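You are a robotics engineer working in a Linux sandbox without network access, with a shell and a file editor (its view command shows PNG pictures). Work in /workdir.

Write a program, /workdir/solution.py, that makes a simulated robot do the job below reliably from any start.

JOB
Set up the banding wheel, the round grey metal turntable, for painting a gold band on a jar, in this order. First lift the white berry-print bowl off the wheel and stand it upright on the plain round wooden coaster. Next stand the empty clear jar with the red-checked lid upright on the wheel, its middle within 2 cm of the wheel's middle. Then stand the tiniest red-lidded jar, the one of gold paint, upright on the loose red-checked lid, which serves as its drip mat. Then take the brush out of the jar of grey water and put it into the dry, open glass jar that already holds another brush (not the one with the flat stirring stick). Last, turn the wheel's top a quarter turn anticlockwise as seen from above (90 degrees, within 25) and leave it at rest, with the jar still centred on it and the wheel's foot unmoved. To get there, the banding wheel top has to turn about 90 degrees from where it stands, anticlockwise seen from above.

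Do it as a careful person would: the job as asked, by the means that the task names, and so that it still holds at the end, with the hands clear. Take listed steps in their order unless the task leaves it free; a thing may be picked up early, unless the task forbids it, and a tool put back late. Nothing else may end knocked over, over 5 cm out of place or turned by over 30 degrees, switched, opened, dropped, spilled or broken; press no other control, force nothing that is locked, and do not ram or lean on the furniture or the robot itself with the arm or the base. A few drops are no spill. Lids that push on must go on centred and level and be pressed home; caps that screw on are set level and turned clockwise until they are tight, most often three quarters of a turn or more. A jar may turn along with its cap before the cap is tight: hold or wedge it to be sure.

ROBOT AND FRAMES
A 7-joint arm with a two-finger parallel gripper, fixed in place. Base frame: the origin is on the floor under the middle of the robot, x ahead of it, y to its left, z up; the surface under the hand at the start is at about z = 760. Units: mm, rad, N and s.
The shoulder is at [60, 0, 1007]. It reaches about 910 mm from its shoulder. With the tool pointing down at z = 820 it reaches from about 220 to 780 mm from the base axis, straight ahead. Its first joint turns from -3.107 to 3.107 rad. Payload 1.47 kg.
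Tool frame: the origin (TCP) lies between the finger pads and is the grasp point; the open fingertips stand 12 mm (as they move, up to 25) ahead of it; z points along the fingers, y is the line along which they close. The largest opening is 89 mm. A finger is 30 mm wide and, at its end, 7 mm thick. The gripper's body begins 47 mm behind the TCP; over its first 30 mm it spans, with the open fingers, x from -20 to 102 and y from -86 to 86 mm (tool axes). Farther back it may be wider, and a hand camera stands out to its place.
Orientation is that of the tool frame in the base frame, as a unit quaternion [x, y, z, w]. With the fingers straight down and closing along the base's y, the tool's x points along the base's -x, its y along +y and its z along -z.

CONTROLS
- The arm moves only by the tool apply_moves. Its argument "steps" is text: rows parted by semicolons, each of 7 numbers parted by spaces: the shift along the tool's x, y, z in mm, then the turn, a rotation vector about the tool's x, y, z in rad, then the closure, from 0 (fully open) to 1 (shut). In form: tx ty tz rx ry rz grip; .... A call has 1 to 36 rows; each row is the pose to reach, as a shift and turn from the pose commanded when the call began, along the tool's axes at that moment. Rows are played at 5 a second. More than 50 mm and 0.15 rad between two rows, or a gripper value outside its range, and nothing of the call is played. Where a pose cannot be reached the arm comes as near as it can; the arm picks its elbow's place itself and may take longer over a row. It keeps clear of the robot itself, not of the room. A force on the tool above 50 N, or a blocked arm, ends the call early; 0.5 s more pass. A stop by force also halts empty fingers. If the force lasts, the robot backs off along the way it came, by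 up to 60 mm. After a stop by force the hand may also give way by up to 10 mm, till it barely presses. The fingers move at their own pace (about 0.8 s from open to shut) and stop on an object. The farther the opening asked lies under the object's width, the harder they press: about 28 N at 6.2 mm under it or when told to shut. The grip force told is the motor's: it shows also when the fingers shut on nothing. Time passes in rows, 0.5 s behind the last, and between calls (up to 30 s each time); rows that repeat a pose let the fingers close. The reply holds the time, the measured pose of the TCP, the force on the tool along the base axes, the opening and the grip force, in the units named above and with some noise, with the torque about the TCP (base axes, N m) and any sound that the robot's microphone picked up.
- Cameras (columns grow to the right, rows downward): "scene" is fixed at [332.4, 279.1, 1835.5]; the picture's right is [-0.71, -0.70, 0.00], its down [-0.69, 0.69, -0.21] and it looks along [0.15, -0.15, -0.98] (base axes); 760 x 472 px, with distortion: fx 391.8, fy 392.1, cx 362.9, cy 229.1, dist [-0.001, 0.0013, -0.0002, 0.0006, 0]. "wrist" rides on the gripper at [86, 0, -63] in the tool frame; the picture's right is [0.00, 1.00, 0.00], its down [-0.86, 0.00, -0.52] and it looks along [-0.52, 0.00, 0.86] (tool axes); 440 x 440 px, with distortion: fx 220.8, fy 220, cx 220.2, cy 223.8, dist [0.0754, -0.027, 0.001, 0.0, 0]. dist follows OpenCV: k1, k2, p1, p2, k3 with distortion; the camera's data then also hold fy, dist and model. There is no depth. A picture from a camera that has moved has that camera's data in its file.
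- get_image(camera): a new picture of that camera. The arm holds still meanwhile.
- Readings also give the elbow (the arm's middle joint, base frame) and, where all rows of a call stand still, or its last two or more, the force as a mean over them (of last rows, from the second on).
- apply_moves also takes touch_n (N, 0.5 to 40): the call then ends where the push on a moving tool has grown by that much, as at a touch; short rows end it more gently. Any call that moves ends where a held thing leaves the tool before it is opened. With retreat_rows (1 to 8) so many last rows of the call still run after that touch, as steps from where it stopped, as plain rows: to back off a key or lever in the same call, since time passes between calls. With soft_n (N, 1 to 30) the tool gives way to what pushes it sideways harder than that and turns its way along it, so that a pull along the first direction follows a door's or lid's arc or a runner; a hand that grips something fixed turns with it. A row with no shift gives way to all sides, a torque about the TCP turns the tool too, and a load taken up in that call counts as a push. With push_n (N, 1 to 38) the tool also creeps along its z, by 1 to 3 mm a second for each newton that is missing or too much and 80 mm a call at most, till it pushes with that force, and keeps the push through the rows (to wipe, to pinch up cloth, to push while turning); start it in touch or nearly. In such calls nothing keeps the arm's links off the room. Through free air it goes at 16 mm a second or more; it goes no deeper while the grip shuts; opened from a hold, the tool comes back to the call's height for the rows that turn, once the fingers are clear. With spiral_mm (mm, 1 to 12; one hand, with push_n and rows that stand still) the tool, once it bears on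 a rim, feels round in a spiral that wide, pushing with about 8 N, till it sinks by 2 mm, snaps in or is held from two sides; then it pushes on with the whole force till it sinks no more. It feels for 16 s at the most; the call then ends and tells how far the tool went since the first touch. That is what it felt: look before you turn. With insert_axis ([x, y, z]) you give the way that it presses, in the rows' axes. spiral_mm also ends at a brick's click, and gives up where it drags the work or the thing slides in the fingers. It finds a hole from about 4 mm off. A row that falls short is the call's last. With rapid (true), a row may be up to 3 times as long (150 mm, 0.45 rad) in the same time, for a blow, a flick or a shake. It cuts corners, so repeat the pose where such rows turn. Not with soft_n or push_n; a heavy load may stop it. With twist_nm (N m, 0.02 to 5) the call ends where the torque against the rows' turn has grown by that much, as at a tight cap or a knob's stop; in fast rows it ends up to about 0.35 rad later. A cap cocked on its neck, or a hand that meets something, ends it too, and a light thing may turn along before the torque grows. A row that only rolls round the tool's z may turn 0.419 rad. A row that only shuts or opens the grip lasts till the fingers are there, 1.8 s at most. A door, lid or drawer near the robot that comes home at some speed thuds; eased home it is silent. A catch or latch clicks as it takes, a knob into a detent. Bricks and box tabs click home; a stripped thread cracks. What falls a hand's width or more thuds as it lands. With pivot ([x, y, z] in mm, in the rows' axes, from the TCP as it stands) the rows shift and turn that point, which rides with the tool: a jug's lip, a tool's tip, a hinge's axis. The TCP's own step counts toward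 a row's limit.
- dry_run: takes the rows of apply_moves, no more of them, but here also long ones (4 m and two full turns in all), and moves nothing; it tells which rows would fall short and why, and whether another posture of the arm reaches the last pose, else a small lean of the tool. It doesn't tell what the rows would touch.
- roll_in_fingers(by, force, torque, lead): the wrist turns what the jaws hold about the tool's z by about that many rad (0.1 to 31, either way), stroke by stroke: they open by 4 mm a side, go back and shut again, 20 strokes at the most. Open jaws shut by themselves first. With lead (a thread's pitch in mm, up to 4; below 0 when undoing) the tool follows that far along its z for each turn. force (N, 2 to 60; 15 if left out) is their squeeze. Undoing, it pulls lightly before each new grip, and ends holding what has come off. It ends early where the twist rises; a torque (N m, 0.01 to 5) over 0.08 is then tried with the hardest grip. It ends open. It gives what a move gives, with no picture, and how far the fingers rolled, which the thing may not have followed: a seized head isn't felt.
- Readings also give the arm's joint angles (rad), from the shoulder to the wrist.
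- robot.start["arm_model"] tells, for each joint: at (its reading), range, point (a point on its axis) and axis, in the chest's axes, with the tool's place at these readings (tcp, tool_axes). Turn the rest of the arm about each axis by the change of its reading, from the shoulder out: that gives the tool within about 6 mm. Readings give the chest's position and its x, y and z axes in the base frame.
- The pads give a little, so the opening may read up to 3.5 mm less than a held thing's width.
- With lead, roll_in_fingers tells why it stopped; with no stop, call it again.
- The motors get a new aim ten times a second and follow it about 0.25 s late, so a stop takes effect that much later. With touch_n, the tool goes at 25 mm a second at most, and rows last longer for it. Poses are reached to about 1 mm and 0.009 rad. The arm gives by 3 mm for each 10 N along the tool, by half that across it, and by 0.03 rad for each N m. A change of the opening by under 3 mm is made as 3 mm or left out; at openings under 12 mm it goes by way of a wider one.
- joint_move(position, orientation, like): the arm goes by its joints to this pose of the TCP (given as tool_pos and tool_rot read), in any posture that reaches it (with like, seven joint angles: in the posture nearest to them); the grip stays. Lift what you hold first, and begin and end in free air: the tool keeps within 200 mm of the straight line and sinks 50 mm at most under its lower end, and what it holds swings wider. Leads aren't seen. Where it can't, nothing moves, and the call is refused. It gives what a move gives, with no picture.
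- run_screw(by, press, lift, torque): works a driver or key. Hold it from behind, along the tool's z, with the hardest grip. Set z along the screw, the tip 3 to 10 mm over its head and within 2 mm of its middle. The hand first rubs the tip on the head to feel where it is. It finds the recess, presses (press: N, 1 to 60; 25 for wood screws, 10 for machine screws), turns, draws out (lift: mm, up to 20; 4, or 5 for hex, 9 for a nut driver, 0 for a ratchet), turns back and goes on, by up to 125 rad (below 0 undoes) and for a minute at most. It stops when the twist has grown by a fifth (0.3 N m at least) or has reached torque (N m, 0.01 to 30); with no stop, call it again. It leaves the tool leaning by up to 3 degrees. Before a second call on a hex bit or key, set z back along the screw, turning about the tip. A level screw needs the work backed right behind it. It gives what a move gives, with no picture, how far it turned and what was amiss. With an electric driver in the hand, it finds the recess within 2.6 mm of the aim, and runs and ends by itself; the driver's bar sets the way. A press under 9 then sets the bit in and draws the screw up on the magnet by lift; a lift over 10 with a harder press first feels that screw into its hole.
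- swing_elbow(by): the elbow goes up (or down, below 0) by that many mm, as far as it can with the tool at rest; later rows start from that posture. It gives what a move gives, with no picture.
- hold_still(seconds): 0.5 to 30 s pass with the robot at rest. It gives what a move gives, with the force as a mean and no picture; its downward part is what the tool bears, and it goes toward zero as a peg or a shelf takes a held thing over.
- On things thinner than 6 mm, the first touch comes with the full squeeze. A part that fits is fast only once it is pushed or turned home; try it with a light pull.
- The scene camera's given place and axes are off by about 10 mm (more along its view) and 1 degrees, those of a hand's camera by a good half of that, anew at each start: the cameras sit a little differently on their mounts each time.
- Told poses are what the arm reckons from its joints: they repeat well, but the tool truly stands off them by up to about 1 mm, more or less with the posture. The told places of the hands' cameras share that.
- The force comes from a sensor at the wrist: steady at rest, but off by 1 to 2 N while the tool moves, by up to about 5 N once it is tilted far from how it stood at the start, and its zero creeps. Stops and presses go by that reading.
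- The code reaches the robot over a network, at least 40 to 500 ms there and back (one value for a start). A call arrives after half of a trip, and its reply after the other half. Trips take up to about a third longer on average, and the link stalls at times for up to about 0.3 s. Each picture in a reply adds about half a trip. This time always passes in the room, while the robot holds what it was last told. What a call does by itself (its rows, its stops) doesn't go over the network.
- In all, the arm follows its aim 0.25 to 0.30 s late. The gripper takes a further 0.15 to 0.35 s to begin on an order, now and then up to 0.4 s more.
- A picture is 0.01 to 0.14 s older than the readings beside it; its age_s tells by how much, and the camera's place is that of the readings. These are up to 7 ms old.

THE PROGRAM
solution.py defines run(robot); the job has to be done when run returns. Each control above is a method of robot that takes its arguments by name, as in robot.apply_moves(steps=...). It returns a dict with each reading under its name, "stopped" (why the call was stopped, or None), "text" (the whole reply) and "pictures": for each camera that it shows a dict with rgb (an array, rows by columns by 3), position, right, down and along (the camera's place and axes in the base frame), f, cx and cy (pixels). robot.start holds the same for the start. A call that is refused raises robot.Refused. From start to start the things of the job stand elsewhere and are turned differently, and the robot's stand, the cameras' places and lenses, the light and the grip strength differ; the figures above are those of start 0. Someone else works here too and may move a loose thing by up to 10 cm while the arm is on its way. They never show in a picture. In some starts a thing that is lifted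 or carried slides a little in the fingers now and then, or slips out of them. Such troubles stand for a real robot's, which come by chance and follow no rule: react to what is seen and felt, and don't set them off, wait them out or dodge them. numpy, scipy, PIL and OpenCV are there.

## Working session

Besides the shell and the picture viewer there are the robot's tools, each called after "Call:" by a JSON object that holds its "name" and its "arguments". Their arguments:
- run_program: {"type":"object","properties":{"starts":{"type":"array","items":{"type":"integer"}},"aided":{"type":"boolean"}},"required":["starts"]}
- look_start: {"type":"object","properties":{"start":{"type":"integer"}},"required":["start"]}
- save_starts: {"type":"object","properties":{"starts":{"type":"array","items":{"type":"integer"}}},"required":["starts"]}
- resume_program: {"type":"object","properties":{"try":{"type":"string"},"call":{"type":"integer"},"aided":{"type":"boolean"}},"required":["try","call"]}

Start 0 reads:
t: 0.0
tool_pos: [476.7, 240.4, 1107.4]
tool_rot: [0.001, 1.0, 0.0, 0.0]
wrist_force: [0.0, 0.0, 0.0]
wrist_torque: [0.0, 0.0, 0.0]
width: 88.8
gripper_force: 0.1
joint angles: [0.054, 0.023, 0.478, 1.614, -0.01, 1.506, -2.608]
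elbow: [112.1, 27.0, 1298.9]
chest position: [-0.1, -0.0, 1007.0]
chest axes: [[1.0, -0.0002, 0.0], [0.0002, 1.0, 0.0], [0.0, 0.0, 1.0]]
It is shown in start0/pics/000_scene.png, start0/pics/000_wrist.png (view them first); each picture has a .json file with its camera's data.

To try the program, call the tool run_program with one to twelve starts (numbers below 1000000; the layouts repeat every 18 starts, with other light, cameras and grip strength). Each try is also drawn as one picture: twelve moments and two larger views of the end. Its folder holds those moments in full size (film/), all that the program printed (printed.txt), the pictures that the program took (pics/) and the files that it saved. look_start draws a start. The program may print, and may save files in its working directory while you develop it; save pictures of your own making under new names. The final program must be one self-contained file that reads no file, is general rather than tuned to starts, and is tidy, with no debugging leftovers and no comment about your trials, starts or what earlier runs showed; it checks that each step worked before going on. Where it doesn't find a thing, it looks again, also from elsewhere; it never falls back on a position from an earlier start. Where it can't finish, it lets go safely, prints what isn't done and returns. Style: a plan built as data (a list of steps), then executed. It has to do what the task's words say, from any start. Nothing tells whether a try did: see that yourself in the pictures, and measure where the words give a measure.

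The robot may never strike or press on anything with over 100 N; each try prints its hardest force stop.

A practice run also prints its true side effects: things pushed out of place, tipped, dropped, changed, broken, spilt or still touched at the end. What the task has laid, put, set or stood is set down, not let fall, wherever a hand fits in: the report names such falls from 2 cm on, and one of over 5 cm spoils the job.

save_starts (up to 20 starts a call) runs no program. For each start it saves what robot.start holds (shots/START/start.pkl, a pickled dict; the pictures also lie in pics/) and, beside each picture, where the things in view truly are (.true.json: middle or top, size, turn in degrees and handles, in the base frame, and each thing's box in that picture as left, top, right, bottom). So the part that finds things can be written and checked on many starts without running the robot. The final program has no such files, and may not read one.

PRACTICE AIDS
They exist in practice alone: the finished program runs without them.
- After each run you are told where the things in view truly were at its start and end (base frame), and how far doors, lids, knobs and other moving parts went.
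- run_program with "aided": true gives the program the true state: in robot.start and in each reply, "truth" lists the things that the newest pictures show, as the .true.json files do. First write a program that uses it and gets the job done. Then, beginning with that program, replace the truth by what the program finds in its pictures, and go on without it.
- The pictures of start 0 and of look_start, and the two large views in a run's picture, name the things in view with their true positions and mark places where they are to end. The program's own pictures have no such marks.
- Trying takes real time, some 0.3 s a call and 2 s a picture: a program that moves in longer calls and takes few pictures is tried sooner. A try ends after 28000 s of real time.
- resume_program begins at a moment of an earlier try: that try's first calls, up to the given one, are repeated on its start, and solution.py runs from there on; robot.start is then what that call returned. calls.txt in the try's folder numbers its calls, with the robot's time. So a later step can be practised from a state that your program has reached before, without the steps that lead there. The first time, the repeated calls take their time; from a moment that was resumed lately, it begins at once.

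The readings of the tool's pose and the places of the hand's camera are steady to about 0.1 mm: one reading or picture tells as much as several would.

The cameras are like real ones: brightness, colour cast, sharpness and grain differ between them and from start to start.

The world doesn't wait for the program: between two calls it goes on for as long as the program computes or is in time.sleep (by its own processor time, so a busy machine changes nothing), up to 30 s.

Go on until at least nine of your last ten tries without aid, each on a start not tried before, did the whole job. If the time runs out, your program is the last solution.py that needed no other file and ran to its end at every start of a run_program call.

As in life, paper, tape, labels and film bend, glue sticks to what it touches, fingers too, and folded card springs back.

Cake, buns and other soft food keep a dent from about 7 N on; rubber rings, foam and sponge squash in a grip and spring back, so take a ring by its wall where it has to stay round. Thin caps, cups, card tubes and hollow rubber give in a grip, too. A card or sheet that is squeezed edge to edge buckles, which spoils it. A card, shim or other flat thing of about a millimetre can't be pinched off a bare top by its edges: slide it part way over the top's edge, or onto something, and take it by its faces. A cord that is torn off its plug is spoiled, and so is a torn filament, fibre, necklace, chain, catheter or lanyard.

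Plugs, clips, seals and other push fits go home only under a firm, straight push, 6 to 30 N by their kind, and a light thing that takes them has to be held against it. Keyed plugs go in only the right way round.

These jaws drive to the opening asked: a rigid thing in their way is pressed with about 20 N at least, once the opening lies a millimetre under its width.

```bash
cd /workdir; ls -laR . | head -50; cat start0/pics/*.json; nproc; free -g; python3 -c "import cv2, numpy, scipy; print(cv2.__version__, numpy.__version__, scipy.__version__)"; pip list 2>/dev/null
```

```text
.:
total 16
drwxr-xr-x  4 agent agent 4096 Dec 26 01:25 .
drwxr-xr-x 22 root  root  4096 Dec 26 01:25 ..
drwxr-xr-x  2 agent agent 4096 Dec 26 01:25 pics
drwxr-xr-x  3 agent agent 4096 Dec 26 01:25 start0

./pics:
total 8
drwxr-xr-x 2 agent agent 4096 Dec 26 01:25 .
drwxr-xr-x 4 agent agent 4096 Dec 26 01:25 ..

./start0:
total 12
drwxr-xr-x 3 agent agent 4096 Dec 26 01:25 .
drwxr-xr-x 4 agent agent 4096 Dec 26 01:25 ..
drwxr-xr-x 2 agent agent 4096 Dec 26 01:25 pics

./start0/pics:
total 784
drwxr-xr-x 2 agent agent   4096 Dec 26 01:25 .
drwxr-xr-x 3 agent agent   4096 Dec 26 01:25 ..
-rw-r--r-- 1 agent agent    274 Jan  1  1970 000_scene.json
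-rw-r--r-- 1 agent agent 516533 Jan  1  1970 000_scene.png
-rw-r--r-- 1 agent agent    267 Jan  1  1970 000_wrist.json
-rw-r--r-- 1 agent agent 263463 Jan  1  1970 000_wrist.png
{"position": [332.4, 279.1, 1835.5], "right": [-0.7102, -0.704, 0.0], "down": [-0.6882, 0.6943, -0.2107], "along": [0.1483, -0.1497, -0.9775], "f": 391.8, "cx": 362.9, "cy": 229.1, "fy": 392.1, "dist": [-0.001, 0.0013, -0.0002, 0.0006, 0], "model": "radial", "age_s": 0.037}{"position": [390.6, 240.1, 1170.4], "right": [0.0012, 1.0, 0.0003], "down": [0.8555, -0.0012, 0.5178], "along": [0.5178, -0.0004, -0.8555], "f": 220.8, "cx": 220.2, "cy": 223.8, "fy": 220.0, "dist": [0.0754, -0.027, 0.001, 0.0, 0], "model": "radial", "age_s": 0.038}2
               total        used        free      shared  buff/cache   available
Mem:               3           0           3           0           0           3
Swap:              0           0           0
4.12.0 2.3.5 1.16.1
```

View /workdir/start0/pics/000_scene.png

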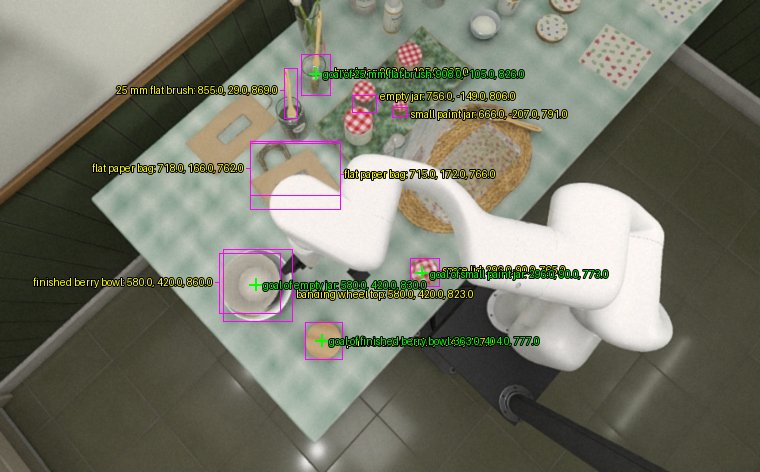

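View /workdir/start0/pics/000_wrist.png

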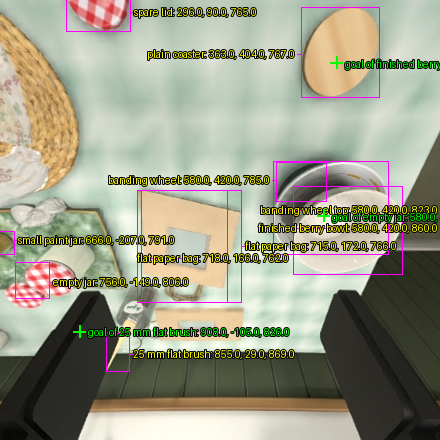

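Call:
{"name": "save_starts", "arguments": {"starts": [0,1,2,3,4,5,6,7,8,9,10,11,12,13,14,15,16,17]}}

```text
shots/0: start.pkl, pics/000_scene.true.json, pics/000_wrist.true.json
shots/1: start.pkl, pics/000_scene.true.json, pics/000_wrist.true.json
shots/2: start.pkl, pics/000_scene.true.json, pics/000_wrist.true.json
shots/3: start.pkl, pics/000_scene.true.json, pics/000_wrist.true.json
shots/4: start.pkl, pics/000_scene.true.json, pics/000_wrist.true.json
shots/5: start.pkl, pics/000_scene.true.json, pics/000_wrist.true.json
shots/6: start.pkl, pics/000_scene.true.json, pics/000_wrist.true.json
shots/7: start.pkl, pics/000_scene.true.json, pics/000_wrist.true.json
shots/8: start.pkl, pics/000_scene.true.json, pics/000_wrist.true.json
shots/9: start.pkl, pics/000_scene.true.json, pics/000_wrist.true.json
shots/10: start.pkl, pics/000_scene.true.json, pics/000_wrist.true.json
shots/11: start.pkl, pics/000_scene.true.json, pics/000_wrist.true.json
shots/12: start.pkl, pics/000_scene.true.json, pics/000_wrist.true.json
shots/13: start.pkl, pics/000_scene.true.json, pics/000_wrist.true.json
shots/14: start.pkl, pics/000_scene.true.json, pics/000_wrist.true.json
shots/15: start.pkl, pics/000_scene.true.json, pics/000_wrist.true.json
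shots/16: start.pkl, pics/000_scene.true.json, pics/000_wrist.true.json
shots/17: start.pkl, pics/000_scene.true.json, pics/000_wrist.true.json
```

```bash
cd /workdir; ls -R shots/0; cat shots/0/pics/000_scene.true.json; echo; cat shots/0/pics/000_wrist.true.json; python3 -c "
import pickle
d=pickle.load(open('shots/0/start.pkl','rb'))
for k,v in d.items():
    if k=='pictures':
        for c,p in v.items():
            print(c,{a:(b if a!='rgb' else b.shape) for a,b in p.items()})
    else: print(k,v)
"
```

```text
shots/0:
pics
start.pkl

shots/0/pics:
000_scene.json
000_scene.png
000_scene.true.json
000_wrist.json
000_wrist.png
000_wrist.true.json
{"time_s": 0.0, "things": [{"name": "finished berry bowl", "centre": [580.0, 420.0, 860.0], "size": [144.0, 140.0, 61.0], "yaw": -90.0, "tilt": 0, "foot_top_z": [829.0, 890.0], "box": [219, 253, 280, 313]}, {"name": "plain coaster", "centre": [363.0, 404.0, 767.0], "size": [95.0, 95.0, 14.0], "yaw": 34.0, "tilt": 0, "foot_top_z": [760.0, 774.0], "box": [305, 322, 342, 359]}, {"name": "empty jar", "centre": [756.0, -149.0, 806.0], "size": [66.0, 66.0, 74.0], "yaw": -90.0, "tilt": 0, "foot_top_z": [769.0, 843.0], "box": [352, 95, 376, 112]}, {"name": "banding wheel", "top": [580.0, 420.0, 830.0], "size": [124.0, 124.0], "yaw": -90.0}, {"name": "small paint jar", "centre": [666.0, -207.0, 791.0], "size": [41.0, 41.0, 45.0], "yaw": -90.0, "tilt": 0, "foot_top_z": [769.0, 814.0], "box": [392, 107, 407, 117]}, {"name": "spare lid", "centre": [296.0, 90.0, 765.0], "size": [76.0, 76.0, 10.0], "yaw": -108.0, "tilt": 0, "foot_top_z": [760.0, 770.0], "box": [410, 258, 439, 286]}, {"name": "25 mm flat brush", "centre": [855.0, 29.0, 869.0], "size": [222.0, 25.0, 12.0], "yaw": -53.0, "tilt": 68, "foot_top_z": [764.0, 975.0], "box": [284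, 68, 297, 118]}, {"name": "brush jar", "centre": [908.0, -105.0, 805.0], "size": [77.0, 77.0, 90.0], "yaw": -73.0, "tilt": 0, "foot_top_z": [760.0, 850.0], "box": [301, 54, 330, 95]}, {"name": "banding wheel top", "centre": [580.0, 420.0, 823.0], "handles": [[492.0, 420.0, 824.0]], "moves": "turns", "axis": [0.0, 0.0, 1.0], "pivot": [580.0, 420.0, 811.0], "now": 0.0, "shut_open": [0.0, 360.0], "box": [223, 249, 292, 321]}, {"name": "banding wheel", "centre": [580.0, 420.0, 785.0], "size": [140.0, 140.0, 50.0], "yaw": -90.0, "tilt": 0, "foot_top_z": [760.0, 810.0]}, {"name": "flat paper bag", "centre": [715.0, 172.0, 766.0], "size": [218.0, 314.0, 5.0], "yaw": -90.0, "tilt": 0, "foot_top_z": [764.0, 769.0], "box": [250, 143, 340, 209]}, {"name": "flat paper bag", "centre": [718.0, 166.0, 762.0], "size": [206.0, 315.0, 5.0], "yaw": -90.0, "tilt": 0, "foot_top_z": [759.0, 765.0], "box": [250, 141, 340, 195]}]}
{"time_s": 0.0, "things": [{"name": "finished berry bowl", "centre": [580.0, 420.0, 860.0], "size": [144.0, 140.0, 61.0], "yaw": -90.0, "tilt": 0, "foot_top_z": [829.0, 890.0], "box": [293, 186, 402, 274]}, {"name": "plain coaster", "centre": [363.0, 404.0, 767.0], "size": [95.0, 95.0, 14.0], "yaw": 34.0, "tilt": 0, "foot_top_z": [760.0, 774.0], "box": [301, 7, 379, 97]}, {"name": "empty jar", "centre": [756.0, -149.0, 806.0], "size": [66.0, 66.0, 74.0], "yaw": -90.0, "tilt": 0, "foot_top_z": [769.0, 843.0], "box": [15, 262, 49, 298]}, {"name": "banding wheel", "top": [580.0, 420.0, 830.0], "size": [124.0, 124.0], "yaw": -90.0}, {"name": "small paint jar", "centre": [666.0, -207.0, 791.0], "size": [41.0, 41.0, 45.0], "yaw": -90.0, "tilt": 0, "foot_top_z": [769.0, 814.0], "box": [-6, 231, 14, 254]}, {"name": "spare lid", "centre": [296.0, 90.0, 765.0], "size": [76.0,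 76.0, 10.0], "yaw": -108.0, "tilt": 0, "foot_top_z": [760.0, 770.0], "box": [66, -2, 130, 31]}, {"name": "25 mm flat brush", "centre": [855.0, 29.0, 869.0], "size": [222.0, 25.0, 12.0], "yaw": -53.0, "tilt": 68, "foot_top_z": [764.0, 975.0], "box": [106, 333, 129, 371]}, {"name": "brush jar", "centre": [908.0, -105.0, 805.0], "size": [77.0, 77.0, 90.0], "yaw": -73.0, "tilt": 0, "foot_top_z": [760.0, 850.0]}, {"name": "banding wheel top", "centre": [580.0, 420.0, 823.0], "handles": [[492.0, 420.0, 824.0]], "moves": "turns", "axis": [0.0, 0.0, 1.0], "pivot": [580.0, 420.0, 811.0], "now": 0.0, "shut_open": [0.0, 360.0], "box": [273, 161, 388, 254]}, {"name": "banding wheel", "centre": [580.0, 420.0, 785.0], "size": [140.0, 140.0, 50.0], "yaw": -90.0, "tilt": 0, "foot_top_z": [760.0, 810.0], "box": [276, 162, 326, 201]}, {"name": "flat paper bag", "centre": [715.0, 172.0, 766.0], "size": [218.0, 314.0, 5.0], "yaw": -90.0, "tilt": 0, "foot_top_z": [764.0, 769.0], "box": [141, 190, 241, 302]}, {"name": "flat paper bag", "centre": [718.0, 166.0, 762.0], "size": [206.0, 315.0, 5.0], "yaw": -90.0, "tilt": 0, "foot_top_z": [759.0, 765.0], "box": [137, 190, 227, 302]}]}stopped None
text t: 0.0
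tool_pos: [476.7, 240.4, 1107.4]
tool_rot: [0.001, 1.0, 0.0, 0.0]
wrist_force: [0.0, 0.0, 0.0]
wrist_torque: [0.0, 0.0, 0.0]
width: 88.8
gripper_force: 0.1
joint angles: [0.054, 0.023, 0.478, 1.614, -0.01, 1.506, -2.608]
elbow: [112.1, 27.0, 1298.9]
chest position: [-0.1, -0.0, 1007.0]
chest axes: [[1.0, -0.0002, 0.0], [0.0002, 1.0, 0.0], [0.0, 0.0, 1.0]]
t 0.0
tool_pos [476.7, 240.4, 1107.4]
tool_rot [0.001, 1.0, 0.0, 0.0]
wrist_force [0.0, 0.0, 0.0]
wrist_torque [0.0, 0.0, 0.0]
width 88.8
gripper_force 0.1
joint angles [0.054, 0.023, 0.478, 1.614, -0.01, 1.506, -2.608]
elbow [112.1, 27.0, 1298.9]
chest position [-0.1, -0.0, 1007.0]
chest axes [[1.0, -0.0002, 0.0], [0.0002, 1.0, 0.0], [0.0, 0.0, 1.0]]
scene {'position': array([ 332.4,  279.1, 1835.5]), 'right': array([-0.7102, -0.704 ,  0.    ]), 'down': array([-0.6882,  0.6943, -0.2107]), 'along': array([ 0.1483, -0.1497, -0.9775]), 'f': 391.8, 'cx': 362.9, 'cy': 229.1, 'fy': 392.1, 'dist': array([-0.001 ,  0.0013, -0.0002,  0.0006,  0.    ]), 'model': 'radial', 'age_s': 0.037, 'rgb': (472, 760, 3)}
wrist {'position': array([ 390.6,  240.1, 1170.4]), 'right': array([1.2e-03, 1.0e+00, 3.0e-04]), 'down': array([ 0.8555, -0.0012,  0.5178]), 'along': array([ 5.178e-01, -4.000e-04, -8.555e-01]), 'f': 220.8, 'cx': 220.2, 'cy': 223.8, 'fy': 220.0, 'dist': array([ 0.0754, -0.027 ,  0.001 ,  0.    ,  0.    ]), 'model': 'radial', 'age_s': 0.038, 'rgb': (440, 440, 3)}
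arm_model {'at': [0.05411, 0.02286, 0.47752, 1.61443, -0.01082, 1.50692, -2.60822], 'range': [[-3.05433, 3.05433], [-2.02458, 2.05949], [-3.05433, 3.05433], [-0.05236, 3.15905], [-3.05433, 3.05433], [-1.65806, 3.10669], [-3.05433, 3.05433]], 'point': [[60.0, 0.0, 0.0], [60.0, 0.0, 0.0], [66.7, 0.4, 292.9], [111.9, 27.0, 291.9], [411.1, 202.2, 347.3], [411.1, 202.2, 347.3], [476.6, 240.7, 250.3]], 'axis': [[0.0, 0.0, 1.0], [-0.0541, 0.9985, 0.0], [0.0228, 0.0012, 0.9997], [-0.5068, 0.862, 0.0105], [0.8599, 0.5064, -0.064], [-0.5074, 0.8617, -0.0003], [0.0, -0.0004, -1.0]], 'slides': [False, False, False, False, False, False, False], 'tcp': [476.6, 240.7, 100.5], 'tool_axes': [[-1.0, 0.0012, 0.0], [0.0012, 1.0, -0.0004], [0.0, -0.0004, -1.0]]}
```

```bash
cd /workdir; cat > tab.py <<'E'
import json,pickle,sys
for s in range(18):
    d=pickle.load(open(f'shots/{s}/start.pkl','rb'))
    T={}
    for c in ['scene','wrist']:
        for t in json.load(open(f'shots/{s}/pics/000_{c}.true.json'))['things']:
            if 'centre' in t: T[t['name']]=t
    p=d['pictures']['scene']
    print('==',s,d['tool_pos'],d['tool_rot'],d['joint angles'],p['position'],p['along'],p['f'],p['rgb'].shape,d['pictures']['wrist']['f'],d['pictures']['wrist']['rgb'].shape)
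    for n,t in T.items():
        print('   ',n,t['centre'],t.get('size'),t.get('yaw'),t.get('tilt'),t.get('foot_top_z'),t.get('handles',''))
E
python3 tab.py
python3 - <<'E'
import cv2,numpy as np
for k in range(3):
    ims=[cv2.imread(f'/workdir/shots/{s}/pics/000_scene.png') for s in range(6*k,6*k+6)]
    ims=[cv2.resize(i,(760,472)) for i in ims]
    cv2.imwrite(f'/workdir/pics/m{k}.png',np.vstack([np.hstack(ims[i:i+2]) for i in (0,2,4)]))
E
```

```text
== 0 [476.7, 240.4, 1107.4] [0.001, 1.0, 0.0, 0.0] [0.054, 0.023, 0.478, 1.614, -0.01, 1.506, -2.608] [ 332.4  279.1 1835.5] [ 0.1483 -0.1497 -0.9775] 391.8 (472, 760, 3) 220.8 (440, 440, 3)
    finished berry bowl [580.0, 420.0, 860.0] [144.0, 140.0, 61.0] -90.0 0 [829.0, 890.0] 
    plain coaster [363.0, 404.0, 767.0] [95.0, 95.0, 14.0] 34.0 0 [760.0, 774.0] 
    empty jar [756.0, -149.0, 806.0] [66.0, 66.0, 74.0] -90.0 0 [769.0, 843.0] 
    small paint jar [666.0, -207.0, 791.0] [41.0, 41.0, 45.0] -90.0 0 [769.0, 814.0] 
    spare lid [296.0, 90.0, 765.0] [76.0, 76.0, 10.0] -108.0 0 [760.0, 770.0] 
    25 mm flat brush [855.0, 29.0, 869.0] [222.0, 25.0, 12.0] -53.0 68 [764.0, 975.0] 
    brush jar [908.0, -105.0, 805.0] [77.0, 77.0, 90.0] -73.0 0 [760.0, 850.0] 
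    banding wheel top [580.0, 420.0, 823.0] None None None None [[492.0, 420.0, 824.0]]
    banding wheel [580.0, 420.0, 785.0] [140.0, 140.0, 50.0] -90.0 0 [760.0, 810.0] 
    flat paper bag [718.0, 166.0, 762.0] [206.0, 315.0, 5.0] -90.0 0 [759.0, 765.0] 
== 1 [311.3, 342.5, 1150.6] [0.001, 1.0, -0.001, 0.0] [0.927, -0.143, 0.01, 1.669, 0.0, 1.616, -2.203] [ 715.5  144.5 1916.6] [-0.1799 -0.0448 -0.9827] 552.3 (472, 760, 3) 220.8 (440, 440, 3)
    finished berry bowl [580.0, 420.0, 860.0] [144.0, 140.0, 61.0] -90.0 0 [829.0, 890.0] 
    plain coaster [281.0, 469.0, 767.0] [95.0, 95.0, 14.0] 6.0 0 [760.0, 774.0] 
    empty jar [756.0, -149.0, 806.0] [66.0, 66.0, 74.0] -90.0 0 [769.0, 843.0] 
    small paint jar [666.0, -207.0, 791.0] [41.0, 41.0, 45.0] -90.0 0 [769.0, 814.0] 
    spare lid [466.0, 96.0, 765.0] [76.0, 76.0, 10.0] 94.0 0 [760.0, 770.0] 
    25 mm flat brush [855.0, 29.0, 869.0] [222.0, 25.0, 12.0] -53.0 68 [764.0, 975.0] 
    brush jar [908.0, -105.0, 805.0] [77.0, 77.0, 90.0] -73.0 0 [760.0, 850.0] 
    banding wheel top [580.0, 420.0, 823.0] None None None None [[492.0, 420.0, 824.0]]
== 2 [345.4, 324.4, 1105.5] [0.0, 1.0, 0.0, 0.0] [0.833, -0.15, 0.016, 1.806, 0.002, 1.485, -2.293] [ 869.9   21.9 1824.4] [-0.3182  0.042  -0.9471] 411.3 (472, 760, 3) 220.8 (440, 440, 3)
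    finished berry bowl [580.0, 420.0, 860.0] [144.0, 140.0, 61.0] -90.0 0 [829.0, 890.0] 
    plain coaster [412.0, 491.0, 767.0] [95.0, 95.0, 14.0] 148.0 0 [760.0, 774.0] 
    empty jar [756.0, -149.0, 806.0] [66.0, 66.0, 74.0] -90.0 0 [769.0, 843.0] 
    small paint jar [666.0, -207.0, 791.0] [41.0, 41.0, 45.0] -90.0 0 [769.0, 814.0] 
    spare lid [338.0, 277.0, 765.0] [76.0, 76.0, 10.0] 98.0 0 [760.0, 770.0] 
    25 mm flat brush [855.0, 29.0, 869.0] [222.0, 25.0, 12.0] -53.0 68 [764.0, 975.0] 
    brush jar [908.0, -105.0, 805.0] [77.0, 77.0, 90.0] -73.0 0 [760.0, 850.0] 
    banding wheel top [580.0, 420.0, 823.0] None None None None [[492.0, 420.0, 824.0]]
    banding wheel [580.0, 420.0, 785.0] [140.0, 140.0, 50.0] -90.0 0 [760.0, 810.0] 
== 3 [456.9, -135.4, 1150.5] [0.001, 1.0, 0.0, 0.0] [-0.93, -0.19, 0.52, 1.686, 0.094, 1.621, 2.73] [ 437.6  104.4 1889.6] [ 0.0868 -0.0029 -0.9962] 416.6 (472, 760, 3) 220.8 (440, 440, 3)
    finished berry bowl [580.0, 420.0, 860.0] [144.0, 140.0, 61.0] -90.0 0 [829.0, 890.0] 
    plain coaster [367.0, 342.0, 767.0] [95.0, 95.0, 14.0] -6.0 0 [760.0, 774.0] 
    empty jar [756.0, -149.0, 806.0] [66.0, 66.0, 74.0] -90.0 0 [769.0, 843.0] 
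    small paint jar [666.0, -207.0, 791.0] [41.0, 41.0, 45.0] -90.0 0 [769.0, 814.0] 
    spare lid [405.0, 97.0, 765.0] [76.0, 76.0, 10.0] -5.0 0 [760.0, 770.0] 
    25 mm flat brush [855.0, 29.0, 869.0] [222.0, 25.0, 12.0] -53.0 68 [764.0, 975.0] 
    brush jar [908.0, -105.0, 805.0] [77.0, 77.0, 90.0] -73.0 0 [760.0, 850.0] 
    banding wheel top [580.0, 420.0, 823.0] None None None None [[492.0, 420.0, 824.0]]
    berry print dish [397.0, -201.0, 781.0] [323.0, 157.0, 26.0] -90.0 0 [768.0, 794.0] 
    crumpled plastic film [548.0, -173.0, 777.0] None None None None 
    glue jar lid [702.0, -73.0, 851.0] [78.0, 78.0, 10.0] -90.0 0 [845.0, 856.0] 
    twist of napkin [516.0, -201.0, 770.0] [37.0, 18.0, 6.0] -90.0 0 [767.0, 773.0] 
    cotton wad [589.0, -76.0, 774.0] None None None None 
    woven mat [420.0, -211.0, 764.0] [452.0, 292.0, 8.0] -94.0 0 [760.0, 768.0] 
== 4 [388.1, 47.3, 1098.6] [-0.001, 1.0, 0.002, -0.001] [1.346, -0.81, -0.747, 2.087, -0.517, 1.691, -2.435] [ 592.9  404.6 1819.3] [-0.1185 -0.3477 -0.9301] 478.8 (472, 760, 3) 220.8 (440, 440, 3)
    finished berry bowl [580.0, 370.0, 860.0] [144.0, 140.0, 61.0] -90.0 0 [829.0, 890.0] 
    plain coaster [361.0, 351.0, 767.0] [95.0, 95.0, 14.0] 63.0 0 [760.0, 774.0] 
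    empty jar [756.0, -199.0, 806.0] [66.0, 66.0, 74.0] -90.0 0 [769.0, 843.0] 
    small paint jar [666.0, -257.0, 791.0] [41.0, 41.0, 45.0] -90.0 0 [769.0, 814.0] 
    spare lid [336.0, 54.0, 765.0] [76.0, 76.0, 10.0] -19.0 0 [760.0, 770.0] 
    25 mm flat brush [855.0, -21.0, 869.0] [222.0, 25.0, 12.0] -53.0 68 [764.0, 975.0] 
    brush jar [908.0, -155.0, 805.0] [77.0, 77.0, 90.0] -73.0 0 [760.0, 850.0] 
    banding wheel top [580.0, 370.0, 823.0] None None None None [[492.0, 370.0, 824.0]]
    cotton wad [606.0, -148.0, 786.0] None None None None 
    glue jar lid [702.0, -123.0, 851.0] [78.0, 78.0, 10.0] -90.0 0 [845.0, 856.0] 
    berry print dish [397.0, -251.0, 781.0] [323.0, 157.0, 26.0] -90.0 0 [768.0, 794.0] 
== 5 [460.5, -51.9, 1164.1] [0.002, 1.0, 0.0, 0.001] [1.728, -0.935, -0.929, 1.607, -0.813, 2.047, -2.534] [ 603.8  165.6 1901.4] [-0.1025 -0.0533 -0.9933] 595.8 (472, 760, 3) 220.8 (440, 440, 3)
    finished berry bowl [580.0, 420.0, 860.0] [144.0, 140.0, 61.0] -90.0 0 [829.0, 890.0] 
    plain coaster [390.0, 273.0, 767.0] [95.0, 95.0, 14.0] -170.0 0 [760.0, 774.0] 
    empty jar [756.0, -149.0, 806.0] [66.0, 66.0, 74.0] -90.0 0 [769.0, 843.0] 
    small paint jar [666.0, -207.0, 791.0] [41.0, 41.0, 45.0] -90.0 0 [769.0, 814.0] 
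    spare lid [483.0, 108.0, 765.0] [76.0, 76.0, 10.0] 158.0 0 [760.0, 770.0] 
    25 mm flat brush [855.0, 29.0, 869.0] [222.0, 25.0, 12.0] -53.0 68 [764.0, 975.0] 
    brush jar [908.0, -105.0, 805.0] [77.0, 77.0, 90.0] -73.0 0 [760.0, 850.0] 
    banding wheel top [580.0, 420.0, 823.0] None None None None [[492.0, 420.0, 824.0]]
    glue jar lid [702.0, -73.0, 851.0] [78.0, 78.0, 10.0] -90.0 0 [845.0, 856.0] 
    cotton wad [589.0, -76.0, 774.0] None None None None 
    crumpled plastic film [548.0, -173.0, 777.0] None None None None 
    berry print dish [397.0, -201.0, 781.0] [323.0, 157.0, 26.0] -90.0 0 [768.0, 794.0] 
    cotton pad [613.0, -133.0, 778.0] None None None None 
    twist of napkin [516.0, -201.0, 770.0] [37.0, 18.0, 6.0] -90.0 0 [767.0, 773.0] 
== 6 [464.3, 230.0, 1099.0] [-0.001, 1.0, 0.0, 0.001] [0.517, -0.04, 0.0, 1.709, 0.0, 1.471, -2.625] [  44.2  291.2 2137.7] [ 0.3298 -0.1492 -0.9322] 583.1 (472, 760, 3) 220.8 (440, 440, 3)
    finished berry bowl [579.0, 409.0, 860.0] [144.0, 140.0, 61.0] 84.0 0 [829.0, 890.0] 
    plain coaster [410.0, 505.0, 767.0] [95.0, 95.0, 14.0] -123.0 0 [760.0, 774.0] 
    empty jar [756.0, -149.0, 806.0] [66.0, 66.0, 74.0] -90.0 0 [769.0, 843.0] 
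    small paint jar [666.0, -207.0, 791.0] [41.0, 41.0, 45.0] -90.0 0 [769.0, 814.0] 
    spare lid [343.0, 120.0, 765.0] [76.0, 76.0, 10.0] 110.0 0 [760.0, 770.0] 
    25 mm flat brush [855.0, 29.0, 869.0] [222.0, 25.0, 12.0] -53.0 68 [764.0, 975.0] 
    brush jar [908.0, -105.0, 805.0] [77.0, 77.0, 90.0] -73.0 0 [760.0, 850.0] 
    banding wheel top [580.0, 420.0, 823.0] None None None None [[492.0, 420.0, 824.0]]
    banding wheel [580.0, 420.0, 785.0] [140.0, 140.0, 50.0] -90.0 0 [760.0, 810.0] 
    flat paper bag [718.0, 166.0, 762.0] [206.0, 315.0, 5.0] -90.0 0 [759.0, 765.0] 
== 7 [398.7, 234.9, 1070.8] [0.002, 1.0, 0.001, 0.001] [0.817, -0.234, -0.185, 1.984, -0.042, 1.384, -2.492] [ 609.8  136.6 1879.8] [-0.124  -0.0757 -0.9894] 607.2 (472, 760, 3) 220.8 (440, 440, 3)
    finished berry bowl [580.0, 370.0, 860.0] [144.0, 140.0, 61.0] -90.0 0 [829.0, 890.0] 
    plain coaster [297.0, 61.0, 767.0] [95.0, 95.0, 14.0] -76.0 0 [760.0, 774.0] 
    empty jar [756.0, -199.0, 806.0] [66.0, 66.0, 74.0] -90.0 0 [769.0, 843.0] 
    small paint jar [666.0, -257.0, 791.0] [41.0, 41.0, 45.0] -90.0 0 [769.0, 814.0] 
    spare lid [380.0, 197.0, 765.0] [76.0, 76.0, 10.0] -172.0 0 [760.0, 770.0] 
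    25 mm flat brush [855.0, -21.0, 869.0] [222.0, 25.0, 12.0] -53.0 68 [764.0, 975.0] 
    brush jar [908.0, -155.0, 805.0] [77.0, 77.0, 90.0] -73.0 0 [760.0, 850.0] 
    banding wheel top [580.0, 370.0, 823.0] None None None None [[492.0, 370.0, 824.0]]
    banding wheel [580.0, 370.0, 785.0] [140.0, 140.0, 50.0] -90.0 0 [760.0, 810.0] 
    flat paper bag [718.0, 116.0, 762.0] [206.0, 315.0, 5.0] -90.0 0 [759.0, 765.0] 
== 8 [397.1, -51.9, 1078.1] [0.0, 1.0, -0.001, 0.001] [-1.602, -0.998, 0.84, 2.103, 0.696, 1.778, 2.255] [ 610.2  247.8 1896.3] [-0.126  -0.1695 -0.9774] 526.9 (472, 760, 3) 220.8 (440, 440, 3)
    finished berry bowl [582.0, 408.0, 860.0] [144.0, 140.0, 61.0] 178.0 0 [829.0, 890.0] 
    plain coaster [423.0, 531.0, 767.0] [95.0, 95.0, 14.0] 133.0 0 [760.0, 774.0] 
    empty jar [756.0, -149.0, 806.0] [66.0, 66.0, 74.0] -90.0 0 [769.0, 843.0] 
    small paint jar [666.0, -207.0, 791.0] [41.0, 41.0, 45.0] -90.0 0 [769.0, 814.0] 
    spare lid [378.0, 198.0, 765.0] [76.0, 76.0, 10.0] 41.0 0 [760.0, 770.0] 
    25 mm flat brush [855.0, 29.0, 869.0] [222.0, 25.0, 12.0] -53.0 68 [764.0, 975.0] 
    brush jar [908.0, -105.0, 805.0] [77.0, 77.0, 90.0] -73.0 0 [760.0, 850.0] 
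    banding wheel top [580.0, 420.0, 823.0] None None None None [[492.0, 420.0, 824.0]]
    berry print dish [397.0, -201.0, 781.0] [323.0, 157.0, 26.0] -90.0 0 [768.0, 794.0] 
    woven mat [420.0, -211.0, 764.0] [452.0, 292.0, 8.0] -94.0 0 [760.0, 768.0] 
    cotton wad [606.0, -98.0, 786.0] None None None None 
    crumpled plastic film [548.0, -173.0, 777.0] None None None None 
    twist of napkin [516.0, -201.0, 770.0] [37.0, 18.0, 6.0] -90.0 0 [767.0, 773.0] 
    cotton pad [613.0, -133.0, 778.0] None None None None 
== 9 [477.2, -135.8, 1102.4] [0.001, 1.0, 0.001, 0.0] [-1.049, -0.166, 0.663, 1.791, 0.103, 1.484, 2.742] [ 447.9  279.2 1857.5] [ 0.094  -0.0839 -0.992 ] 372.1 (472, 760, 3) 220.8 (440, 440, 3)
    finished berry bowl [580.0, 470.0, 860.0] [144.0, 140.0, 61.0] -90.0 0 [829.0, 890.0] 
    plain coaster [299.0, 245.0, 767.0] [95.0, 95.0, 14.0] 83.0 0 [760.0, 774.0] 
    empty jar [756.0, -99.0, 806.0] [66.0, 66.0, 74.0] -90.0 0 [769.0, 843.0] 
    small paint jar [666.0, -157.0, 791.0] [41.0, 41.0, 45.0] -90.0 0 [769.0, 814.0] 
    spare lid [466.0, 209.0, 765.0] [76.0, 76.0, 10.0] -134.0 0 [760.0, 770.0] 
    25 mm flat brush [855.0, 79.0, 869.0] [222.0, 25.0, 12.0] -53.0 68 [764.0, 975.0] 
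    brush jar [908.0, -55.0, 805.0] [77.0, 77.0, 90.0] -73.0 0 [760.0, 850.0] 
    banding wheel top [580.0, 470.0, 823.0] None None None None [[492.0, 470.0, 824.0]]
    crumpled plastic film [548.0, -123.0, 777.0] None None None None 
    berry print dish [397.0, -151.0, 781.0] [323.0, 157.0, 26.0] -90.0 0 [768.0, 794.0] 
    twist of napkin [516.0, -151.0, 770.0] [37.0, 18.0, 6.0] -90.0 0 [767.0, 773.0] 
    woven mat [420.0, -161.0, 764.0] [452.0, 292.0, 8.0] -94.0 0 [760.0, 768.0] 
    small paint jar lid [666.0, -157.0, 811.0] [44.0, 44.0, 10.0] -90.0 0 [806.0, 816.0] 
    cotton wad [606.0, -48.0, 786.0] None None None None 
    glue jar lid [702.0, -23.0, 851.0] [78.0, 78.0, 10.0] -90.0 0 [845.0, 856.0] 
== 10 [447.9, -113.2, 1090.4] [-0.001, 1.0, -0.001, 0.0] [-0.745, -0.272, 0.394, 1.946, 0.103, 1.449, 2.763] [ 466.4  -18.3 1926.4] [ 0.0326  0.1441 -0.989 ] 450.8 (472, 760, 3) 220.8 (440, 440, 3)
    finished berry bowl [580.0, 470.0, 860.0] [144.0, 140.0, 61.0] -90.0 0 [829.0, 890.0] 
    plain coaster [247.0, 505.0, 767.0] [95.0, 95.0, 14.0] 18.0 0 [760.0, 774.0] 
    empty jar [756.0, -99.0, 806.0] [66.0, 66.0, 74.0] -90.0 0 [769.0, 843.0] 
    small paint jar [666.0, -157.0, 791.0] [41.0, 41.0, 45.0] -90.0 0 [769.0, 814.0] 
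    spare lid [295.0, 246.0, 765.0] [76.0, 76.0, 10.0] 18.0 0 [760.0, 770.0] 
    25 mm flat brush [855.0, 79.0, 869.0] [222.0, 25.0, 12.0] -53.0 68 [764.0, 975.0] 
    brush jar [908.0, -55.0, 805.0] [77.0, 77.0, 90.0] -73.0 0 [760.0, 850.0] 
    banding wheel top [580.0, 470.0, 823.0] None None None None [[492.0, 470.0, 824.0]]
    berry print dish [397.0, -151.0, 781.0] [323.0, 157.0, 26.0] -90.0 0 [768.0, 794.0] 
    crumpled plastic film [548.0, -123.0, 777.0] None None None None 
    twist of napkin [516.0, -151.0, 770.0] [37.0, 18.0, 6.0] -90.0 0 [767.0, 773.0] 
    woven mat [420.0, -161.0, 764.0] [452.0, 292.0, 8.0] -94.0 0 [760.0, 768.0] 
    cotton wad [606.0, -48.0, 786.0] None None None None 
    cotton pad [613.0, -83.0, 778.0] None None None None 
    small paint jar lid [666.0, -157.0, 811.0] [44.0, 44.0, 10.0] -90.0 0 [806.0, 816.0] 
== 11 [355.2, 57.2, 1092.7] [0.001, 1.0, 0.0, 0.0] [1.34, -0.899, -0.67, 2.176, -0.513, 1.721, -2.344] [ 536.9  214.8 1871.4] [-0.0533 -0.1269 -0.9905] 456.1 (472, 760, 3) 220.8 (440, 440, 3)
    finished berry bowl [580.0, 420.0, 860.0] [144.0, 140.0, 61.0] -90.0 0 [829.0, 890.0] 
    plain coaster [406.0, 287.0, 767.0] [95.0, 95.0, 14.0] 4.0 0 [760.0, 774.0] 
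    empty jar [756.0, -149.0, 806.0] [66.0, 66.0, 74.0] -90.0 0 [769.0, 843.0] 
    small paint jar [666.0, -207.0, 791.0] [41.0, 41.0, 45.0] -90.0 0 [769.0, 814.0] 
    spare lid [332.0, 123.0, 765.0] [76.0, 76.0, 10.0] 71.0 0 [760.0, 770.0] 
    25 mm flat brush [855.0, 29.0, 869.0] [222.0, 25.0, 12.0] -53.0 68 [764.0, 975.0] 
    brush jar [908.0, -105.0, 805.0] [77.0, 77.0, 90.0] -73.0 0 [760.0, 850.0] 
    banding wheel top [580.0, 420.0, 823.0] None None None None [[492.0, 420.0, 824.0]]
    berry print dish [397.0, -201.0, 781.0] [323.0, 157.0, 26.0] -90.0 0 [768.0, 794.0] 
    cotton wad [606.0, -98.0, 786.0] None None None None 
    woven mat [420.0, -211.0, 764.0] [452.0, 292.0, 8.0] -94.0 0 [760.0, 768.0] 
    crumpled plastic film [548.0, -173.0, 777.0] None None None None 
    glue jar lid [702.0, -73.0, 851.0] [78.0, 78.0, 10.0] -90.0 0 [845.0, 856.0] 
    twist of napkin [516.0, -201.0, 770.0] [37.0, 18.0, 6.0] -90.0 0 [767.0, 773.0] 
== 12 [428.9, -138.9, 1166.0] [0.0, 1.0, 0.0, 0.0] [-0.787, -0.248, 0.349, 1.709, 0.086, 1.667, 2.702] [ 531.3  448.3 1903.3] [-0.0352 -0.2698 -0.9623] 464.4 (472, 760, 3) 220.8 (440, 440, 3)
    finished berry bowl [580.0, 420.0, 860.0] [144.0, 140.0, 61.0] -90.0 0 [829.0, 890.0] 
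    plain coaster [355.0, 559.0, 767.0] [95.0, 95.0, 14.0] 100.0 0 [760.0, 774.0] 
    empty jar [756.0, -149.0, 806.0] [66.0, 66.0, 74.0] -90.0 0 [769.0, 843.0] 
    small paint jar [666.0, -207.0, 791.0] [41.0, 41.0, 45.0] -90.0 0 [769.0, 814.0] 
    spare lid [442.0, 184.0, 765.0] [76.0, 76.0, 10.0] 146.0 0 [760.0, 770.0] 
    25 mm flat brush [855.0, 29.0, 869.0] [222.0, 25.0, 12.0] -53.0 68 [764.0, 975.0] 
    brush jar [908.0, -105.0, 805.0] [77.0, 77.0, 90.0] -73.0 0 [760.0, 850.0] 
    banding wheel top [580.0, 420.0, 823.0] None None None None [[492.0, 420.0, 824.0]]
    berry print dish [397.0, -201.0, 781.0] [323.0, 157.0, 26.0] -90.0 0 [768.0, 794.0] 
    woven mat [420.0, -211.0, 764.0] [452.0, 292.0, 8.0] -94.0 0 [760.0, 768.0] 
    crumpled plastic film [548.0, -173.0, 777.0] None None None None 
    twist of napkin [516.0, -201.0, 770.0] [37.0, 18.0, 6.0] -90.0 0 [767.0, 773.0] 
    glue jar lid [702.0, -73.0, 851.0] [78.0, 78.0, 10.0] -90.0 0 [845.0, 856.0] 
    cotton wad [589.0, -76.0, 774.0] None None None None 
== 13 [198.8, 338.9, 1106.7] [0.0, 1.0, 0.0, 0.0] [1.178, -0.37, 0.003, 2.007, 0.002, 1.503, -1.96] [ 596.2  105.  1867. ] [-0.0805  0.0127 -0.9967] 406.2 (472, 760, 3) 220.8 (440, 440, 3)
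    finished berry bowl [580.0, 470.0, 860.0] [144.0, 140.0, 61.0] -90.0 0 [829.0, 890.0] 
    plain coaster [318.0, 340.0, 767.0] [95.0, 95.0, 14.0] -116.0 0 [760.0, 774.0] 
    empty jar [756.0, -99.0, 806.0] [66.0, 66.0, 74.0] -90.0 0 [769.0, 843.0] 
    small paint jar [666.0, -157.0, 791.0] [41.0, 41.0, 45.0] -90.0 0 [769.0, 814.0] 
    spare lid [362.0, 189.0, 765.0] [76.0, 76.0, 10.0] -173.0 0 [760.0, 770.0] 
    25 mm flat brush [855.0, 79.0, 869.0] [222.0, 25.0, 12.0] -53.0 68 [764.0, 975.0] 
    brush jar [908.0, -55.0, 805.0] [77.0, 77.0, 90.0] -73.0 0 [760.0, 850.0] 
    banding wheel top [580.0, 470.0, 823.0] None None None None [[492.0, 470.0, 824.0]]
== 14 [227.0, 346.6, 1155.3] [0.001, 1.0, 0.0, 0.0] [1.108, -0.272, 0.01, 1.78, 0.003, 1.634, -2.023] [ 639.8  125.8 1887.1] [-0.1105 -0.0019 -0.9939] 455.0 (472, 760, 3) 220.8 (440, 440, 3)
    finished berry bowl [580.0, 470.0, 860.0] [144.0, 140.0, 61.0] -90.0 0 [829.0, 890.0] 
    plain coaster [300.0, 311.0, 767.0] [95.0, 95.0, 14.0] 85.0 0 [760.0, 774.0] 
    empty jar [756.0, -99.0, 806.0] [66.0, 66.0, 74.0] -90.0 0 [769.0, 843.0] 
    small paint jar [666.0, -157.0, 791.0] [41.0, 41.0, 45.0] -90.0 0 [769.0, 814.0] 
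    spare lid [341.0, 132.0, 765.0] [76.0, 76.0, 10.0] -103.0 0 [760.0, 770.0] 
    25 mm flat brush [855.0, 79.0, 869.0] [222.0, 25.0, 12.0] -53.0 68 [764.0, 975.0] 
    brush jar [908.0, -55.0, 805.0] [77.0, 77.0, 90.0] -73.0 0 [760.0, 850.0] 
    banding wheel top [580.0, 470.0, 823.0] None None None None [[492.0, 470.0, 824.0]]
== 15 [361.7, 150.2, 1126.4] [0.001, 1.0, 0.0, 0.0] [1.126, -0.527, -0.464, 2.009, -0.227, 1.613, -2.431] [ 454.8  167.6 1900.5] [ 0.0222 -0.0871 -0.996 ] 388.0 (472, 760, 3) 220.8 (440, 440, 3)
    finished berry bowl [580.0, 420.0, 860.0] [144.0, 140.0, 61.0] -90.0 0 [829.0, 890.0] 
    plain coaster [377.0, 540.0, 767.0] [95.0, 95.0, 14.0] 86.0 0 [760.0, 774.0] 
    empty jar [756.0, -149.0, 806.0] [66.0, 66.0, 74.0] -90.0 0 [769.0, 843.0] 
    small paint jar [666.0, -207.0, 791.0] [41.0, 41.0, 45.0] -90.0 0 [769.0, 814.0] 
    spare lid [499.0, 189.0, 765.0] [76.0, 76.0, 10.0] -75.0 0 [760.0, 770.0] 
    25 mm flat brush [855.0, 29.0, 869.0] [222.0, 25.0, 12.0] -53.0 68 [764.0, 975.0] 
    brush jar [908.0, -105.0, 805.0] [77.0, 77.0, 90.0] -73.0 0 [760.0, 850.0] 
    banding wheel top [580.0, 420.0, 823.0] None None None None [[492.0, 420.0, 824.0]]
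== 16 [448.4, -113.2, 1106.9] [0.0, 1.0, 0.0, 0.0] [-0.738, -0.264, 0.384, 1.892, 0.098, 1.496, 2.768] [ 394.7  479.8 1834.7] [ 0.0921 -0.3296 -0.9396] 410.8 (472, 760, 3) 220.8 (440, 440, 3)
    finished berry bowl [580.0, 420.0, 860.0] [144.0, 140.0, 61.0] -90.0 0 [829.0, 890.0] 
    plain coaster [290.0, 482.0, 767.0] [95.0, 95.0, 14.0] -6.0 0 [760.0, 774.0] 
    empty jar [756.0, -149.0, 806.0] [66.0, 66.0, 74.0] -90.0 0 [769.0, 843.0] 
    small paint jar [666.0, -207.0, 791.0] [41.0, 41.0, 45.0] -90.0 0 [769.0, 814.0] 
    spare lid [326.0, 157.0, 765.0] [76.0, 76.0, 10.0] -94.0 0 [760.0, 770.0] 
    25 mm flat brush [855.0, 29.0, 869.0] [222.0, 25.0, 12.0] -53.0 68 [764.0, 975.0] 
    brush jar [908.0, -105.0, 805.0] [77.0, 77.0, 90.0] -73.0 0 [760.0, 850.0] 
    banding wheel top [580.0, 420.0, 823.0] None None None None [[492.0, 420.0, 824.0]]
    berry print dish [397.0, -201.0, 781.0] [323.0, 157.0, 26.0] -90.0 0 [768.0, 794.0] 
    crumpled plastic film [548.0, -173.0, 777.0] None None None None 
    twist of napkin [516.0, -201.0, 770.0] [37.0, 18.0, 6.0] -90.0 0 [767.0, 773.0] 
    woven mat [420.0, -211.0, 764.0] [452.0, 292.0, 8.0] -94.0 0 [760.0, 768.0] 
    cotton wad [589.0, -76.0, 774.0] None None None None 
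    glue jar lid [702.0, -73.0, 851.0] [78.0, 78.0, 10.0] -90.0 0 [845.0, 856.0] 
== 17 [394.2, 32.2, 1095.2] [0.001, 1.0, 0.0, 0.002] [1.381, -0.857, -0.782, 2.082, -0.571, 1.716, -2.431] [ 460.5  252.3 1863.7] [ 0.0544 -0.2064 -0.977 ] 448.0 (472, 760, 3) 220.8 (440, 440, 3)
    finished berry bowl [580.0, 370.0, 860.0] [144.0, 140.0, 61.0] -90.0 0 [829.0, 890.0] 
    plain coaster [430.0, 206.0, 767.0] [95.0, 95.0, 14.0] 86.0 0 [760.0, 774.0] 
    empty jar [756.0, -199.0, 806.0] [66.0, 66.0, 74.0] -90.0 0 [769.0, 843.0] 
    small paint jar [666.0, -257.0, 791.0] [41.0, 41.0, 45.0] -90.0 0 [769.0, 814.0] 
    spare lid [424.0, 79.0, 765.0] [76.0, 76.0, 10.0] 79.0 0 [760.0, 770.0] 
    25 mm flat brush [855.0, -21.0, 869.0] [222.0, 25.0, 12.0] -53.0 68 [764.0, 975.0] 
    brush jar [908.0, -155.0, 805.0] [77.0, 77.0, 90.0] -73.0 0 [760.0, 850.0] 
    banding wheel top [580.0, 370.0, 823.0] None None None None [[492.0, 370.0, 824.0]]
    cotton wad [606.0, -148.0, 786.0] None None None None 
    glue jar lid [702.0, -123.0, 851.0] [78.0, 78.0, 10.0] -90.0 0 [845.0, 856.0] 
    berry print dish [397.0, -251.0, 781.0] [323.0, 157.0, 26.0] -90.0 0 [768.0, 794.0] 
    crumpled plastic film [548.0, -223.0, 777.0] None None None None 
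    cotton pad [613.0, -183.0, 778.0] None None None None 
    woven mat [420.0, -261.0, 764.0] [452.0, 292.0, 8.0] -94.0 0 [760.0, 768.0] 
```

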